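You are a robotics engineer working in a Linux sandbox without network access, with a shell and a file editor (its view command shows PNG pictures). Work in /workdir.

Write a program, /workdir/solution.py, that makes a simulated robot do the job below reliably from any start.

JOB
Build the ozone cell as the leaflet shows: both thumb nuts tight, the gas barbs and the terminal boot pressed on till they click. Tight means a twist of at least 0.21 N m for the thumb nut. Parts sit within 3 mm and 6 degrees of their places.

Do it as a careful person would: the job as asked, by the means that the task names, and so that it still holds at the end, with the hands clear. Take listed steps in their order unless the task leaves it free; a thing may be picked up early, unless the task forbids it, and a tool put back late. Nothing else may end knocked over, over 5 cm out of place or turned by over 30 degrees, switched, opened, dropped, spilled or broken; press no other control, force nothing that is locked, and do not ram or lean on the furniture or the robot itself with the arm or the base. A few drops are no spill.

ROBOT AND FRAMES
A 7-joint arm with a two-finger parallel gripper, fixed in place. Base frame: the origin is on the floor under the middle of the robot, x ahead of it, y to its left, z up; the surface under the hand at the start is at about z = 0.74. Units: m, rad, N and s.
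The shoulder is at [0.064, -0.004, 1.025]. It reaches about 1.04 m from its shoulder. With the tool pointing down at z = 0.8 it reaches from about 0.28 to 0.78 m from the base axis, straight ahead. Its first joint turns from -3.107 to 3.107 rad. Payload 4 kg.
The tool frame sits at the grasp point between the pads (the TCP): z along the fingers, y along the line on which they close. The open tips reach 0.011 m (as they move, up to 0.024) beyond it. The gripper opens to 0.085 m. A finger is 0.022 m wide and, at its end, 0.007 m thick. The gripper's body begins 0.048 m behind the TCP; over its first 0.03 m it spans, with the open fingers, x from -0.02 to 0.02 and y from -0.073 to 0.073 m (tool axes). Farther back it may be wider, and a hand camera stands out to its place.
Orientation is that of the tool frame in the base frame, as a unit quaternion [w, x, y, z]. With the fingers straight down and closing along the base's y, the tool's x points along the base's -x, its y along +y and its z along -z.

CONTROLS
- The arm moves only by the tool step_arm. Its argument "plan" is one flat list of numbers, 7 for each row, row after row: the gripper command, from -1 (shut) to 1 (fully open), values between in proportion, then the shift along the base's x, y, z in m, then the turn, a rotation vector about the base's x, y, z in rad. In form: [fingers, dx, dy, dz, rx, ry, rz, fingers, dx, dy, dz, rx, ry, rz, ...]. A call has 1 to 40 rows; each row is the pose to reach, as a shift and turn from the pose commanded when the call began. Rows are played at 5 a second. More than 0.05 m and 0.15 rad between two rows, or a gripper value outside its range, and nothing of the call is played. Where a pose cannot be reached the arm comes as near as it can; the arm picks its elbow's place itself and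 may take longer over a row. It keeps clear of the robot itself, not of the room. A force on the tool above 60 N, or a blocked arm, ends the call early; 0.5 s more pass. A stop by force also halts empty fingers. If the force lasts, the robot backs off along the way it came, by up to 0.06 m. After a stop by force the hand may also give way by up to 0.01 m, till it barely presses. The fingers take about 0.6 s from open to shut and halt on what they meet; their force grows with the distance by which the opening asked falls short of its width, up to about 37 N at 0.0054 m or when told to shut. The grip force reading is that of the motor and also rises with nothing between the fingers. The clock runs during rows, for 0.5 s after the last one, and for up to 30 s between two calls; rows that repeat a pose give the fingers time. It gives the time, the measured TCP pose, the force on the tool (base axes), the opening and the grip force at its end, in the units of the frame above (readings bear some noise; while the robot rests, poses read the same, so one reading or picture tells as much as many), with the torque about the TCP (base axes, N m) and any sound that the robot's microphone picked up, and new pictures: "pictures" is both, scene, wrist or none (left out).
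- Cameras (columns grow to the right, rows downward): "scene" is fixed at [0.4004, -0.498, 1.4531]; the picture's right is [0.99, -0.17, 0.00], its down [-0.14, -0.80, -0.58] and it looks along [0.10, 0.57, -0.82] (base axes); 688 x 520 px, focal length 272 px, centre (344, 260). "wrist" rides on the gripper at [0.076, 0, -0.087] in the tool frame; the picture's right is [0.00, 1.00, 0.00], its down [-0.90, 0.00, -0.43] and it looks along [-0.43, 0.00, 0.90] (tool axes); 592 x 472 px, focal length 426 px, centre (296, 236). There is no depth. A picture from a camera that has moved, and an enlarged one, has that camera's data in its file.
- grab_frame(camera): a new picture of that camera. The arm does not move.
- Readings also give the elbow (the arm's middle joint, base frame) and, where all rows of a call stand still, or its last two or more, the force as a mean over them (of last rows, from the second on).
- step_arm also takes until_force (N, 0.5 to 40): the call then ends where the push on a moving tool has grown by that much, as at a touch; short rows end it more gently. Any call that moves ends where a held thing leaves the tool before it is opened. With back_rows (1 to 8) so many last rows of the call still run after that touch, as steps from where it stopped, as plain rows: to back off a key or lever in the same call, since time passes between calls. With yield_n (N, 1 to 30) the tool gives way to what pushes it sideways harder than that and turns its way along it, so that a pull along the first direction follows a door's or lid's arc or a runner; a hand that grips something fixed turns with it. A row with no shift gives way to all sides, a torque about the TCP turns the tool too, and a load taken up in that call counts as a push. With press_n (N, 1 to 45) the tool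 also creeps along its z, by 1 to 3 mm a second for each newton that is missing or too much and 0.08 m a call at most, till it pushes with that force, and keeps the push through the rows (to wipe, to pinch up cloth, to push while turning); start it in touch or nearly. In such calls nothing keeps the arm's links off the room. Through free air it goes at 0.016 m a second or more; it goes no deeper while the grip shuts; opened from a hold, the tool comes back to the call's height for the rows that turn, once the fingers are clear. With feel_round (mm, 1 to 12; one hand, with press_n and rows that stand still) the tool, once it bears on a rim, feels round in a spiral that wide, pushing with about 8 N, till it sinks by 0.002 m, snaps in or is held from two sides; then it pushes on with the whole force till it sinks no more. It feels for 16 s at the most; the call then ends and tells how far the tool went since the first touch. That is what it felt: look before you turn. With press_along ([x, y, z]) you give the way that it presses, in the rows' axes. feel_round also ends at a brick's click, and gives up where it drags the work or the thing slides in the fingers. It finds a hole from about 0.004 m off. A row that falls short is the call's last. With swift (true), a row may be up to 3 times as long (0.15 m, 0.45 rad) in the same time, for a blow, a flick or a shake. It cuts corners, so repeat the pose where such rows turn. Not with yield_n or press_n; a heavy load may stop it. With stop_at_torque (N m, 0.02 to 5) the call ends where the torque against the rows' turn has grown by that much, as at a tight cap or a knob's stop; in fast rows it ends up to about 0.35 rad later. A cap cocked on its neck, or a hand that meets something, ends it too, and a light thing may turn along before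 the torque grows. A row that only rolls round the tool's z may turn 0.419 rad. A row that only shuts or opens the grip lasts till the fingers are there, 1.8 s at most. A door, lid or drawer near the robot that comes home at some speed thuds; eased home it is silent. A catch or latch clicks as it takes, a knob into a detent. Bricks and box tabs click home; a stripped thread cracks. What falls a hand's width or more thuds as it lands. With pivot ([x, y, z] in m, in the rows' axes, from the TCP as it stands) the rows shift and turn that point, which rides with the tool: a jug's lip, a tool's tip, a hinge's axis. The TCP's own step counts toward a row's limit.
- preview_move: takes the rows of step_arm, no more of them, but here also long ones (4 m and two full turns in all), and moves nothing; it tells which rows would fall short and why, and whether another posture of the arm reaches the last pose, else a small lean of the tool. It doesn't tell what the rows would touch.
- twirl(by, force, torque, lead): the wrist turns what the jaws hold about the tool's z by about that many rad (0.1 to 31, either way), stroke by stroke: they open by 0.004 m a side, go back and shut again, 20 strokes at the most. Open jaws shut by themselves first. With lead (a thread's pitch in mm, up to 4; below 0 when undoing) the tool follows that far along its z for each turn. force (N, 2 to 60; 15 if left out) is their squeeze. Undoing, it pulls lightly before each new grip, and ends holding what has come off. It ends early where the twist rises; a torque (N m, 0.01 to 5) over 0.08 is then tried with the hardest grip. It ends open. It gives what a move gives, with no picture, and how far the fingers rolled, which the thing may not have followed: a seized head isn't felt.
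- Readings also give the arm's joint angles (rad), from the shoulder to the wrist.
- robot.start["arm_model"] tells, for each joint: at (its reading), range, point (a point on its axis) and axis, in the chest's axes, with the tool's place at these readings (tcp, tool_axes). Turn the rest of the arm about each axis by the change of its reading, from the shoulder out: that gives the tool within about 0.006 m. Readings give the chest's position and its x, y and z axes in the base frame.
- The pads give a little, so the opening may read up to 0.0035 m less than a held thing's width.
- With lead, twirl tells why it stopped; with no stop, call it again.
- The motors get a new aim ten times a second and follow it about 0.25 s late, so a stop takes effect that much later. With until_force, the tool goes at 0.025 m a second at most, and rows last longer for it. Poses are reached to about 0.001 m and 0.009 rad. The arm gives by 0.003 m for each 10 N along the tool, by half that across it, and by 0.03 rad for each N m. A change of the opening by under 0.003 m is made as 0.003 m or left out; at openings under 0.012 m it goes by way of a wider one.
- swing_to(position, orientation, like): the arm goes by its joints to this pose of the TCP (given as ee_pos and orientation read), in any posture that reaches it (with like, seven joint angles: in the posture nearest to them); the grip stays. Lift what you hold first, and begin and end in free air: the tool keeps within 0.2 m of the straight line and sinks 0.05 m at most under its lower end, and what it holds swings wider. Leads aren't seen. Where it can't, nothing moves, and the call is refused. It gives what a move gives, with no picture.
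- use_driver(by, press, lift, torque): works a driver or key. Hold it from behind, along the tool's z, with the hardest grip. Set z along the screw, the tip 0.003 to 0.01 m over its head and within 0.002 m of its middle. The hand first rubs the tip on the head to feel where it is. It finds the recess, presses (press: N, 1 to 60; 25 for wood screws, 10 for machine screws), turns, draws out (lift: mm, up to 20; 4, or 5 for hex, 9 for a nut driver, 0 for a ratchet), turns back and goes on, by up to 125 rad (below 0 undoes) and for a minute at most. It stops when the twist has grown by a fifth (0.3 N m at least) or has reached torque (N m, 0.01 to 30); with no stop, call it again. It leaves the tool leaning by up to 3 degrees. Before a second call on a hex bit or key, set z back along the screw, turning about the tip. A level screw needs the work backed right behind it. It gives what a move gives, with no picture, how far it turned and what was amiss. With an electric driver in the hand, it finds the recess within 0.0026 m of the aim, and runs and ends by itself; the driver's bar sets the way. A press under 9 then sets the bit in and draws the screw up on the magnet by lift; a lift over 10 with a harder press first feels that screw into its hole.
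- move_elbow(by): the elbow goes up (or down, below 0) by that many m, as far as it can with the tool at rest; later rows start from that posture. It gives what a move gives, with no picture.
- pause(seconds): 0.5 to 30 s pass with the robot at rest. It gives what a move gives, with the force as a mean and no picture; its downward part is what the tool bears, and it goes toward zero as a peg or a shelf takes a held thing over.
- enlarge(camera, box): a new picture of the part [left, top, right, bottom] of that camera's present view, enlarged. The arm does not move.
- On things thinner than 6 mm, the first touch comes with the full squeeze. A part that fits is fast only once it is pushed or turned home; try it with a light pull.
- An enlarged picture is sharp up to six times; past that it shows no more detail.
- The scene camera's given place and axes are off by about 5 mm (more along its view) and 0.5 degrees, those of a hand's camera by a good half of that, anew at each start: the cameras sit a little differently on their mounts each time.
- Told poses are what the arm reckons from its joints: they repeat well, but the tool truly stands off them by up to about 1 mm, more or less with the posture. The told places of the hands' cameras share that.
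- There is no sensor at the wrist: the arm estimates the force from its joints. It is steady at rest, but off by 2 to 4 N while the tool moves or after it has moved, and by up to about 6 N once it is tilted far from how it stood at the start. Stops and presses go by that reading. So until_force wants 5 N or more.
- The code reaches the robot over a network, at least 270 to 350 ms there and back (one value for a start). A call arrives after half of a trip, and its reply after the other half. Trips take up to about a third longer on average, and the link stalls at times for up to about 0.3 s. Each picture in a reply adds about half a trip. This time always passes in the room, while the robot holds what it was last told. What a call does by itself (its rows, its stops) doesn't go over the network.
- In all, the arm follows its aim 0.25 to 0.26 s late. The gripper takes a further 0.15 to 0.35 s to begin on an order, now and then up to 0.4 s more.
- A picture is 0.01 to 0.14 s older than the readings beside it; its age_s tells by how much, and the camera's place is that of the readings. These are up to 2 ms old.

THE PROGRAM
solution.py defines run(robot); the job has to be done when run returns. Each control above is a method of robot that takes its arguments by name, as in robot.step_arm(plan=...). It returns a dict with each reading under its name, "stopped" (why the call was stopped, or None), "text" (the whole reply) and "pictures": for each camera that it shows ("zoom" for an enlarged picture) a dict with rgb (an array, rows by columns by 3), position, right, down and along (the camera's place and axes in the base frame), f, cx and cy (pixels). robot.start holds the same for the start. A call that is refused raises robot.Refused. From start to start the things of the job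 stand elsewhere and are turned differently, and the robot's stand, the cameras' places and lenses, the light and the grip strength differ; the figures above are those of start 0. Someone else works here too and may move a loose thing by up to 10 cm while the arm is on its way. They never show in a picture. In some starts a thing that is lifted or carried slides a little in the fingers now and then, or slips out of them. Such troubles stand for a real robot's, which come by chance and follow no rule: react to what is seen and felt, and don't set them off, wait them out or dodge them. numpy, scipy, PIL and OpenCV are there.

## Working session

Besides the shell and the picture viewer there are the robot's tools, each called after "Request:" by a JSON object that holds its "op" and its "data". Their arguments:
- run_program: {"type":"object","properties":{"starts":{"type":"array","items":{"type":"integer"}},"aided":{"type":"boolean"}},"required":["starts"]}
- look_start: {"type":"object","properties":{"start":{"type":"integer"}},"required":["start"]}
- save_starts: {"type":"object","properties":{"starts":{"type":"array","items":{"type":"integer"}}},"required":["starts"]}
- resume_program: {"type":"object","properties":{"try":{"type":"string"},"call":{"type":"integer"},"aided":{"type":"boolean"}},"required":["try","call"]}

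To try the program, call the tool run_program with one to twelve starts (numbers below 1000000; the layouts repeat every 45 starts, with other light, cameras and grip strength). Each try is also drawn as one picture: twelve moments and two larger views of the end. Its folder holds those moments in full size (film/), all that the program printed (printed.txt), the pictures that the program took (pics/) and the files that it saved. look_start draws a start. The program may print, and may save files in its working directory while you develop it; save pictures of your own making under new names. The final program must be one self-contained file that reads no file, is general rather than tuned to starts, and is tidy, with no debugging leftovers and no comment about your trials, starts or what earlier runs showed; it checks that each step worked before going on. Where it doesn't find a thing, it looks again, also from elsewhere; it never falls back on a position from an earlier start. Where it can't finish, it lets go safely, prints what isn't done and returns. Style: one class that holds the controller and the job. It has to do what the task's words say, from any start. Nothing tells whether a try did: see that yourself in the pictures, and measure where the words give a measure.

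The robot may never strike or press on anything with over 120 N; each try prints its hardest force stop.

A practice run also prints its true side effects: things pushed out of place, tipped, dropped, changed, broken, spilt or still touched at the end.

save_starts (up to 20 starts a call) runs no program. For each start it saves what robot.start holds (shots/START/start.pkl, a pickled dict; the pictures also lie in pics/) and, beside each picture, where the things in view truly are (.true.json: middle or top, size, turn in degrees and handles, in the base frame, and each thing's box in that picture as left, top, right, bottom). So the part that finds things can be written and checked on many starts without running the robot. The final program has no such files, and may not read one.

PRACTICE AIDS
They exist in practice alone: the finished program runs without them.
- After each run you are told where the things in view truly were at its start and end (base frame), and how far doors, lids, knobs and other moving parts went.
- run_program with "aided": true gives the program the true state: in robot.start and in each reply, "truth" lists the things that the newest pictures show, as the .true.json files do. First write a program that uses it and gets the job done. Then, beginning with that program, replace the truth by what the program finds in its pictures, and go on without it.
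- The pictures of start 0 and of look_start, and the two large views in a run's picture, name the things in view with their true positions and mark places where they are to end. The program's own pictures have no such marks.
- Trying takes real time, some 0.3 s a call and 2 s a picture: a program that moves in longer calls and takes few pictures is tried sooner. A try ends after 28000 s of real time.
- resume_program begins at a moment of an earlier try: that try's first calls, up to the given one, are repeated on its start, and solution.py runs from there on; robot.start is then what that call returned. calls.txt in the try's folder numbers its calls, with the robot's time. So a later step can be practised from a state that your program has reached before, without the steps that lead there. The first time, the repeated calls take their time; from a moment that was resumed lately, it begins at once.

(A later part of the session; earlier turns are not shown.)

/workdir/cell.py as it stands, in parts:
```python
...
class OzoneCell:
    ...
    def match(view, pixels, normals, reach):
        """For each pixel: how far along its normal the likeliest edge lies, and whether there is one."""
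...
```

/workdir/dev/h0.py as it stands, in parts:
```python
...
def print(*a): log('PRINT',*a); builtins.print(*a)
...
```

```bash
cd /workdir && cat > dev/margins.py <<'E'
"margins.py RUN... : the lowest scores of the sightings"
import glob,re,collections,sys
d=collections.defaultdict(list); h=collections.defaultdict(list); b=collections.defaultdict(list)
for f in sorted(sum((glob.glob(f'/workdir/runs/{r}_*/log.txt') for r in sys.argv[1:]),[])):
    L=open(f).readlines(); kind=None
    for i,l in enumerate(L):
        if l.startswith('==== step'): kind=l.split()[-1]
        m=re.match(r'confirm \((\w+)/.*-> \w+/.*s(\d\.\d+) ',l)
        if m:
            spot=any(m[1]+'/' in x and 's'+m[2] in x for x in L[i-8:i] if x.startswith('observe'))
            d[m[1]+('' if spot else '*')].append(float(m[2]))
        if l.startswith('see_held'): h[kind].append(float(L[i-1].split()[-1]))
        if l.startswith('see_base'): b[kind].append(max((float(x.split()[-1]) for x in L[i-2:i] if ' d [' in x),default=0))
for k in sorted(d): print(k,len(d[k]),sorted(d[k])[:10])
print('held',*(f'{k} {sorted(v)[:4]}' for k,v in h.items()))
print('base',*(f'{k} {sorted(v)[:4]}' for k,v in b.items()))
E
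python3 dev/margins.py 026 033
```

```text
barb 40 [1.41, 1.42, 1.43, 1.43, 1.44, 1.44, 1.45, 1.45, 1.45, 1.46]
barb* 1 [1.28]
boot 21 [1.56, 1.56, 1.58, 1.58, 1.6, 1.62, 1.62, 1.63, 1.63, 1.63]
disc 100 [1.72, 1.74, 1.76, 1.76, 1.77, 1.77, 1.77, 1.78, 1.78, 1.78]
disc* 2 [1.38, 1.54]
fan 16 [1.67, 1.68, 1.74, 1.77, 1.81, 1.83, 1.83, 1.84, 1.84, 1.85]
fan* 1 [1.55]
head 19 [1.7, 1.71, 1.74, 1.76, 1.76, 1.77, 1.77, 1.78, 1.8, 1.8]
head* 2 [1.4, 1.44]
nut 36 [1.45, 1.47, 1.48, 1.48, 1.5, 1.52, 1.53, 1.53, 1.55, 1.55]
nut* 1 [1.27]
seal 46 [1.72, 1.76, 1.77, 1.79, 1.79, 1.79, 1.79, 1.81, 1.82, 1.82]
seal* 1 [1.44]
spacer 81 [1.53, 1.55, 1.58, 1.58, 1.59, 1.59, 1.6, 1.6, 1.61, 1.61]
tube 18 [1.83, 1.84, 1.89, 1.89, 1.91, 1.91, 1.91, 1.91, 1.92, 1.92]
tube* 1 [1.54]
held seal [0.61, 0.61, 0.63, 0.65] tube [0.84, 0.84, 0.85, 0.85] disc [0.7, 0.71, 0.71, 0.71] spacer [0.63, 0.63, 0.64, 0.65] head [0.71, 0.71, 0.71, 0.72] nut [0.62, 0.65, 0.67, 0.69] boot [0.72, 0.73, 0.75, 0.77] barb [0.72, 0.75, 0.76, 0.77] fan [0.88, 0.89, 0.89, 0.9]
base seal [0.65, 0.65, 0.65, 0.66] tube [0.68, 0.68, 0.71, 0.71] disc [0.68, 0.68, 0.68, 0.68] spacer [0.68, 0.69, 0.69, 0.69] head [0.0, 0.58, 0.59, 0.64] nut [0.53, 0.6, 0.61, 0.61] boot [0.37, 0.45, 0.45, 0.47] barb [0.45, 0.5, 0.6, 0.6] fan [0.45, 0.49, 0.52, 0.53]
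```

```bash
cd /workdir; ls; wc -l src/*.py
```

```text
__pycache__
build.sh
cell.py
dev
pics
runs
shots
solution.py
src
start0
  287 src/00_head.py
   23 src/10_init.py
   54 src/20_camera.py
  153 src/30_edges.py
  207 src/40_find.py
  163 src/50_arm.py
  158 src/60_world.py
  154 src/70_plan.py
  151 src/80_job.py
  259 src/85_set.py
 1609 total
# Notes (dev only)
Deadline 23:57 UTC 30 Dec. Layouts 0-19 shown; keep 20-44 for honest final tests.
```

```bash
cd /workdir; cat src/00_head.py src/10_init.py src/20_camera.py
```

```text
"""Builds the ozone cell of the leaflet: stack, head, thumb nuts, boot, barbs and fan.

Every part has a simple solid model. Parts are found by colour and outline in the hand camera's
pictures, and located by fitting the model's edges. The same models keep the hand clear of things.
Poses are 4 x 4 matrices in the base frame; model sizes are in mm, everything else is in m and rad.
"""
from functools import lru_cache
from itertools import product
from operator import attrgetter, itemgetter
from types import SimpleNamespace

import cv2
import numpy as np
from numpy.linalg import inv, norm
from scipy.spatial.transform import Rotation

MM = 0.001
TABLE = 0.74
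SHOULDER = np.array([0.06, 0.0, 1.025])
UPPER_ARM, FOREARM, HAND = 0.4208, 0.3143, 0.3096
JOINT_LIMITS = np.array([3.05, 2.2, 3.05, 2.53, 3.05, 2.04, 3.05])
JOINT_STRIDES = np.array([0.05, 0.05, 1, 0.07, 0.1, 0.1, 0.15])
OPEN = 0.085
PLAY = 0.008  # by so much the fingers open wider than what they pass
HOVER = 0.1
STROKE = 0.05  # so far a part is shoved that can't be taken where it lies
LEANS = (0, -0.06, 0.17, -0.17, 0.35, -0.35, 0.52, -0.52, 0.7, -0.7, 0.85, 1.0)
# Offsets at which a seat is felt for: along the camera's view, which judges that way worst, and across it.
NUDGES = sorted((np.array([1.1 * i + 0.55 * j, 0.95 * j]) * MM for i, j in product(range(-4, 5), range(-2, 3))),
                key=lambda nudge: np.hypot(nudge[0], 1.6 * nudge[1]))
RADII, BEARINGS = np.arange(0.2, 1.1, 0.01), np.arange(-1.3, 1.3, 0.015)
FINGERS_DOWN = np.diag([1.0, -1.0, -1.0, 1.0])
first, second, by_score = itemgetter(0), itemgetter(1), attrgetter('score')


def pose(shift=(0, 0, 0), turn=(0, 0, 0)):
    matrix = np.eye(4)
    matrix[:3, :3] = Rotation.from_rotvec(np.array(turn, float)).as_matrix()
    matrix[:3, 3] = shift
    return matrix


def spin(angle):
    cos, sin = np.cos(angle), np.sin(angle)
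    return np.array([[cos, -sin, 0, 0], [sin, cos, 0, 0], [0, 0, 1, 0], [0, 0, 0, 1]])


def pitch(angle):
    cos, sin = np.cos(angle), np.sin(angle)
    return np.array([[cos, 0, sin, 0], [0, 1, 0, 0], [-sin, 0, cos, 0], [0, 0, 0, 1]])


def lifted(matrix, height):
    return pose((0, 0, height)) @ matrix


def level_with(matrix, other):
    return lifted(matrix, other[2, 3] - matrix[2, 3])


def carry(matrix, points):
    return np.asarray(points, float) @ matrix[:3, :3].T + matrix[:3, 3]


def turn_between(start, end):
    return Rotation.from_matrix(end[:3, :3] @ start[:3, :3].T).as_rotvec()


def angle_between(start, end):
    return float(norm(turn_between(start, end)))


def hand_pose(at, heading, lean):
    """The tool pointing down, its camera toward the heading; a lean swings the fingers that way."""
    return pose(at, (0, 0, heading)) @ pitch(-lean) @ FINGERS_DOWN


def wrapped(angle):
    return (angle + np.pi) % (2 * np.pi) - np.pi


def polar(point):
    """How far from the shoulder's axis a point lies, and in which direction."""
    x, y = point[0] - SHOULDER[0], point[1] - SHOULDER[1]
    return np.hypot(x, y), np.arctan2(y, x)


def around(radius, bearing, height):
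    x, y = SHOULDER[0] + radius * np.cos(bearing), SHOULDER[1] + radius * np.sin(bearing)
    return np.array([x, y, height + 0 * x])


def gap(one, other):
    """The distance between two poses, seen from above."""
    return float(norm(one[:2, 3] - other[:2, 3]))


def cells(points):
    """The indices of points in the maps of the table, which are laid out by radius and bearing."""
    return tuple(np.searchsorted(grid, values).clip(0, len(grid) - 1)
                 for grid, values in zip((RADII, BEARINGS), polar(np.transpose(points))))


def unit(vectors):
    return vectors / (norm(vectors, axis=-1, keepdims=True) + 1e-12)


def lathe(profile, x=0, y=0):
    """The cones (x, y, z0, z1, r0, r1) of a turned profile of (radius, height) corners."""
    return [(x, y, z0, z1, r0, r1) for (r0, z0), (r1, z1) in zip(profile, profile[1:]) if z1 > z0]


def skin(model, spacing):
    """Points all over a model's surface."""
    def steps(low, high):
        return np.linspace(low, high, 2 + int(abs(high - low) / spacing))

    points = []
    for x, y, z0, z1, r0, r1 in model.cones:
        rims = [(np.interp(z, (z0, z1), (r0, r1)), z) for z in steps(z0, z1)] + [(r, z1) for r in steps(0, r1)[:-1]]
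        points += [(x + r * np.cos(a), y + r * np.sin(a), z) for r, z in rims
                   for a in np.linspace(0, 2 * np.pi, 4 + int(8 * r / spacing), endpoint=False)]
    for box in model.boxes:
        grid = np.stack(np.meshgrid(*(steps(*side) for side in box)), axis=-1).reshape(-1, 3)
        points += list(grid[(grid[..., None] == box).any((1, 2))])
    return np.array(points)


def shape(cones=(), boxes=(), rims=(), bore=()):
    """A model of cones, boxes (x0, x1, y0, y1, z0, z1), rims of holes (x, y, z, radius) and a bore's profile."""
    rims = np.reshape([*rims, *((0, 0, z, r) for r, z in bore)], (-1, 4)) * MM
    cones, bore = np.reshape(cones, (-1, 6)) * MM, np.reshape(bore, (-1, 2)) * MM
    boxes = np.sort(np.reshape(boxes, (-1, 3, 2)), axis=2) * MM
    angles = np.linspace(0, 2 * np.pi, 20, endpoint=False)
    hulls = [np.array([(x + r * np.cos(a), y + r * np.sin(a), z) for z, r in ((z0, r0), (z1, r1)) for a in angles])
             for x, y, z0, z1, r0, r1 in cones]
    hulls += [np.array([(x, y, z) for x in box[0] for y in box[1] for z in box[2]]) for box in boxes]
    corners = np.vstack(hulls)
    middle = (corners.min(0) + corners.max(0)) / 2
    return SimpleNamespace(cones=cones, boxes=boxes, rims=rims, bore=bore, hulls=hulls, corners=corners,
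                           middle=middle, radius=norm(corners - middle, axis=1).max())


def ring(outer, inner, height, chamfer):
    return shape(lathe([(outer, 0), (outer, height)]),
                 bore=[(inner + chamfer, 0), (inner, chamfer), (inner, height - chamfer), (inner + chamfer, height)])


def joined(parts):
    """One model of several parts, which stand upright at their places and square to the axes."""
    placed = [(SHAPES[one.kind], *one.place[:3, 3]) for one in parts]
    return shape(np.vstack([model.cones + (x, y, z, z, 0, 0) for model, x, y, z in placed]) / MM,
                 np.vstack([model.boxes + [[x], [y], [z]] for model, x, y, z in placed]) / MM,
                 np.vstack([model.rims + (x, y, z, 0) for model, x, y, z in placed]) / MM)


def tip_reach(width):
    """How far the fingertips stand beyond the tool's frame at an opening."""
    return float(np.interp(width, (0.015, 0.038, 0.056, 0.07, 0.085), (0.024, 0.0226, 0.02, 0.0162, 0.011)))


def fingertip(tool, width):
    """The two ends of the fingertips' edge at an opening, the lower one first, and where the tips bear on a level."""
    ends = carry(tool, [(side * 0.011, 0, tip_reach(width)) for side in (1, -1)])
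    low, high = sorted(ends, key=lambda end: end[2])
    bearing = low + (high - low) * min(0.5, 0.0016 / (high[2] - low[2] + 1e-9))
    return low, high, np.array([*bearing[:2], low[2]])


@lru_cache(maxsize=64)
def fingers(width):
    """The model of the fingers and their links at an opening."""
    jaw, tip = width / 2 / MM, tip_reach(width) / MM
    return shape(boxes=[box for s in (-1, 1) for box in (
        (-11, 11, s * jaw, s * (jaw + 7.3), tip - 38, tip), (-11, 11, s * jaw, s * (jaw + 12), tip - 38, tip - 14),
        (-17, 17, s * jaw, s * (jaw + 30), tip - 62, tip - 36))])


# The hand's body with the wrist, and its camera, in the tool's frame.
BODY = shape(lathe([(47, -360), (47, -150), (40, -150), (40, -80)]),
             [(-20, 20, -66, 66, -100, -48), (-54, -30, -20, 20, -140, -85), (35, 80, -10, 10, -135, -105),
              (40, 90, -48, 48, -182, -140)])
CAMERA = shape(boxes=[(66, 108, -22, 22, -125, -82)])
BODY_SKIN = np.vstack([skin(BODY, 0.025), skin(CAMERA, 0.025)])

# The cell's frame lies on the table under the electrode: x along the posts, y toward the fan.
POST = [(6.95, 20), (6.95, 121), (3.85, 121), (3.85, 156.3), (3, 157.4)]
ELECTRODE = [(8, 20), (8, 136), (6.5, 138), (3.4, 138), (3.4, 149.7), (2.4, 152)]
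COLLAR = [(10, 16), (10, 20.5)]
SHAPES = {
    'base': shape(lathe(POST, -68) + lathe(POST, 68) + lathe(ELECTRODE),
                  [(-89.5, 89.5, -49.5, 79.5, 0, 20)] + [box for s in (-1, 1) for box in (
                      (31 * s, 36 * s, 48, 72, 20, 44), (22 * s, 31 * s, 48, 51.7, 20, 44),
                      (22 * s, 31 * s, 68.3, 72, 20, 44))]),
    'seal': shape(lathe([(16.9, 0), (16.9, 8)]), rims=[(0, 0, 8, 8.45)]),
    'tube': ring(12, 8.5, 84, 0),
    'disc': ring(27.9, 12.6, 10, 1.2),
    'spacer': ring(18.9, 12.6, 8, 1.2),
    'nut': shape(lathe([(8, 0), (8, 5), (14.6, 5), (14.6, 14)]), rims=[(0, 0, 14, 4.2), (0, 0, 0, 4.6)]),
    'head': shape(lathe(COLLAR, -33) + lathe(COLLAR, 33), [(-86, 86, -22, 22, 0, 16)],
                  [(0, 0, 16, 8.5), (-68, 0, 16, 4.5), (68, 0, 16, 4.5), (-33, 0, 20.5, 5.4), (33, 0, 20.5, 5.4)]),
    'barb': shape(lathe([(3.1, 0), (4, 1.5), (4, 12), (7.9, 12), (7.9, 21), (3.5, 21), (3.5, 25), (4.5, 25), (3.5, 30),
                         (4.5, 30), (3.5, 35), (4.5, 35), (3.5, 40)]), rims=[(0, 0, 40, 2.2)]),
    'boot': shape(lathe([(9.7, 0), (10.1, 21), (5.8, 28)]), rims=[(0, 0, 0, 5)]),
    'fan': shape(boxes=[(-7.5, 7.5, -30, 30, 0, 60)]),
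    'block': shape(boxes=[(-85, 85, -25, 25, 0, 24)]),
}
SKINS = {kind: skin(model, 0.004) for kind, model in SHAPES.items()}

# How each thing may rest on the table, and how many turns about the vertical then look the same.
# A thing that lies on its side points its lower end along x.
ON_SIDE, ON_TOP = (0, -np.pi / 2, 0), (0, np.pi, 0)
ROUND = 24
RESTS = {(kind, 'upright'): (np.eye(4), ROUND) for kind in ('seal', 'tube', 'disc', 'spacer', 'nut')}
RESTS.update({(kind, 'upright'): (np.eye(4), 2) for kind in ('head', 'fan', 'block')})
RESTS.update({('base', 'upright'): (np.eye(4), 1),
              ('barb', 'lying'): (pose((0.020, 0, 0.008), ON_SIDE), 1),
              ('boot', 'lying'): (pose((0.014, 0, 0.010), ON_SIDE), 1)})
# These are thought of only once a part has gone astray.
TUMBLED = {('boot', 'upright'): (np.eye(4), ROUND),
           ('boot', 'inverted'): (pose((0, 0, 0.028), ON_TOP), ROUND),
           ('barb', 'inverted'): (pose((0, 0, 0.040), ON_TOP), ROUND),
           ('nut', 'inverted'): (pose((0, 0, 0.014), ON_TOP), ROUND),
           ('nut', 'lying'): (pose((0.0095, 0, 0.0146), ON_SIDE), 1),
           ('seal', 'lying'): (pose((0.004, 0, 0.0169), ON_SIDE), 2),
           ('spacer', 'lying'): (pose((0.004, 0, 0.0189), ON_SIDE), 2),
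           ('disc', 'lying'): (pose((0.005, 0, 0.0279), ON_SIDE), 2),
           ('tube', 'lying'): (pose((0.042, 0, 0.012), ON_SIDE), 2),
           ('head', 'lying'): (pose((0, 0.008, 0.022), (np.pi / 2, 0, 0)), 1),
           ('fan', 'lying'): (pose((0.030, 0, 0.0075), ON_SIDE), 4)}
RESTS.update(TUMBLED)
TOPPLED = ('head', 'lying')  # no grip can turn this up, so it is pushed over

# The least and most redness, blueness and brightness of each thing: logarithms, relative to the mat.
COLOURS = {
    'seal': ((0.5, -0.05, -1.8), (2.5, 0.5, 0.4)),
    'boot': ((0.28, -1.8, -1.0), (1.6, -0.03, 0.6)),
    'nut': ((0.1, -1.4, -1.0), (0.62, 0.16, 1.2)),
    'block': ((0.2, -0.7, -0.6), (0.7, 0.05, 0.8)),
    'disc': ((0.08, 0.02, -2.5), (0.34, 0.34, -0.25)),
    'fan': ((0.05, 0.0, -2.5), (0.34, 0.32, -0.08)),
    'spacer': ((0.08, -0.02, -0.2), (0.32, 0.28, 1.2)),
    'tube': ((0.08, -0.12, -0.6), (0.34, 0.2, 1.0)),
    'barb': ((0.06, -0.05, -0.8), (0.34, 0.28, 1.0)),
    'head': ((0.08, 0.1, -0.8), (0.3, 0.38, 0.5)),
    'base': ((0.1, 0.04, -0.7), (0.32, 0.28, 0.8)),
}
MIRRORED = {'barb': 0.16}  # the share of a shiny thing that takes on the mat's colour


def part(width, cover, push, tamp, leeway):
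    """How a part is handled.

    width: between the pads; cover: the height above its foot down to which the fingers reach; push: the hardest
    push on it, in N; tamp: the opening at which the fingertips bear on its top; leeway: how high it may seem to sit."""
    return SimpleNamespace(width=width * MM, cover=cover * MM, push=push, tamp=tamp * MM, leeway=leeway * MM)


PARTS = {'seal': part(34, 1.8, 42, 20, 2), 'tube': part(24, 62, 30, 19, 5), 'disc': part(56, 2, 12, 30, 3),
         'spacer': part(38, 1.8, 12, 29, 4.5), 'head': part(44, 3, 25, 22, 2), 'nut': part(29, 7, 5, 14, 2.5),
         'boot': part(20, 6.5, 48, 0, 2), 'barb': part(9, 24, 50, 0, 2), 'fan': part(60, 42, 15, 0, 2.5)}
RINGS = ('disc', 'spacer')
CLICKING = ('boot', 'barb')
FIXED = ('base', 'head', 'nut', *CLICKING)
THREAD_PITCH, NUT_TORQUE, NUT_GRIP_HEIGHT = 1.25, 0.3, TABLE + 0.1465


def assembly_step(kind, foot, clear, bite, guide='base'):
    """A part's place in the cell, the heights at which its foot clears its seat and enters it, and what guides it."""
    place = pose(np.array(foot) * MM, (0, 0, np.pi / 2 if kind == 'fan' else 0))
    height, clear, bite = TABLE + np.array([foot[2], clear, bite]) * MM
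    return SimpleNamespace(kind=kind, place=place, height=height, clear=clear, bite=bite, guide=guide)


STEPS = [
    assembly_step('seal', (0, 0, 20), 158, 138),
    assembly_step('tube', (0, 0, 28), 158, 138),
    *(assembly_step(RINGS[k % 2], (0, 0, 28 + 9 * k + k % 2), 158, 112, 'tube') for k in range(9)),
    assembly_step('seal', (0, 0, 112), 158, 138),
    assembly_step('head', (0, 0, 121), 158, 144.5),
    assembly_step('nut', (-68, 0, 137), 158, 158),
    assembly_step('nut', (68, 0, 137), 158, 158),
    assembly_step('boot', (0, 0, 138), 152, 152),
    assembly_step('barb', (-33, 0, 130), 146, 142, 'head'),
    assembly_step('barb', (33, 0, 130), 146, 142, 'head'),
    assembly_step('fan', (0, 60, 20), 60, 44),
]


class OzoneCell:
    """The controller and the job."""

    def __init__(self, robot):
        self.robot = robot
        self.drift = np.eye(4)  # from the arm's readings to the frame of the hand camera's told places
        self.clicks = 0
        self.note(robot.start)
        self.on_hand = inv(self.tool) @ self.told_pose(robot.start['pictures']['wrist'])
        self.mount = np.eye(4)  # how the hand camera truly sits, relative to its told place
        self.aim = self.tool  # the pose last commanded
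        self.grip = OPEN  # the opening last commanded
        self.things = []  # what lies about on the mat
        self.built = []  # the base and the parts on it, with their places in the cell's frame
        self.cell = None
        self.astray = set()  # the kinds of the parts that have slipped or have gone missing
        self.snags = np.zeros((0, 3))  # where the fingertips have met something that isn't known
        self.mirages = []  # the places of things that a closer look didn't bear out
        self.held = None  # the part in the hand, with its pose in the tool's frame
        self.clutter = np.zeros((len(RADII), len(BEARINGS)))  # heights of the things that have no model
        self.inland = np.zeros(self.clutter.shape)  # how far it is to the end of the free mat

    # ------------------------------------------------------------------ the hand camera

    def look(self):
        """A new picture of the hand camera. Once calibrated, the arm's readings are brought in line with its place."""
        picture = self.robot.grab_frame(camera='wrist')['pictures']['wrist']
        if self.built:
            shift = pose(picture['position'] - carry(self.tool, self.on_hand[:3, 3]))
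            self.drift, self.aim, self.tool = shift @ self.drift, shift @ self.aim, shift @ self.tool
        return self.prepare(picture, self.tool, self.width)

    @staticmethod
    def told_pose(picture):
        told = pose(picture['position'])
        told[:3, :3] = Rotation.from_matrix(np.c_[picture['right'], picture['down'], picture['along']]).as_matrix()
        return told

    def prepare(self, picture, tool, width):
        """A view: the picture, smoothed for finding edges, with its camera and the fingers that show in it."""
        rgb = np.asarray(picture['rgb'])
        smooth = cv2.GaussianBlur(rgb.astype(np.float32), (0, 0), 0.7)
        smooth -= 0.5 * smooth.mean(2, keepdims=True)
        grain = np.median(norm(smooth[:, 2:] - smooth[:, :-2], axis=2))
        return SimpleNamespace(rgb=rgb, smooth=smooth, grain=max(1.2, 1.2 * grain), maps=None, f=picture['f'],
                               centre=np.array([picture['cx'], picture['cy']]) - 0.5, told=self.told_pose(picture),
                               tool=tool, screens=[(fingers(width), tool)])

    def camera(self, view):
        return view.told @ self.mount

    def project(self, view, points):
        camera = self.camera(view)
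        local = (np.asarray(points) - camera[:3, 3]) @ camera[:3, :3]
        return view.centre + view.f * local[..., :2] / np.maximum(local[..., 2:], 0.005)

    @staticmethod
    def indices(view, pixels):
        """The rows and columns of the picture that are nearest to some pixels."""
        return tuple(np.round(pixels[..., k]).clip(0, view.rgb.shape[1 - k] - 1).astype(int) for k in (1, 0))

    def on_level(self, view, pixels, height):
        """Where the rays through pixels meet a level plane."""
        camera = self.camera(view)
        flat = (np.asarray(pixels, float) - view.centre) / view.f
        rays = flat @ camera[:3, :2].T + camera[:3, 2]
        return camera[:3, 3] + rays * (height - camera[2, 3]) / np.minimum(rays[..., 2:], -0.01)

    def silhouette(self, view, model, where, corner=(0, 0), size=None):
        """The pixels that a model covers, in the whole picture or in a window of it."""
        mask = np.zeros(view.rgb.shape[:2] if size is None else size, np.uint8)
        for hull in model.hulls:
            pixels = (self.project(view, carry(where, hull)) - corner).clip(-2e4, 2e4)
            cv2.fillConvexPoly(mask, cv2.convexHull(np.round(pixels * 8).astype(np.int32)), 1, shift=3)
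        return mask
```

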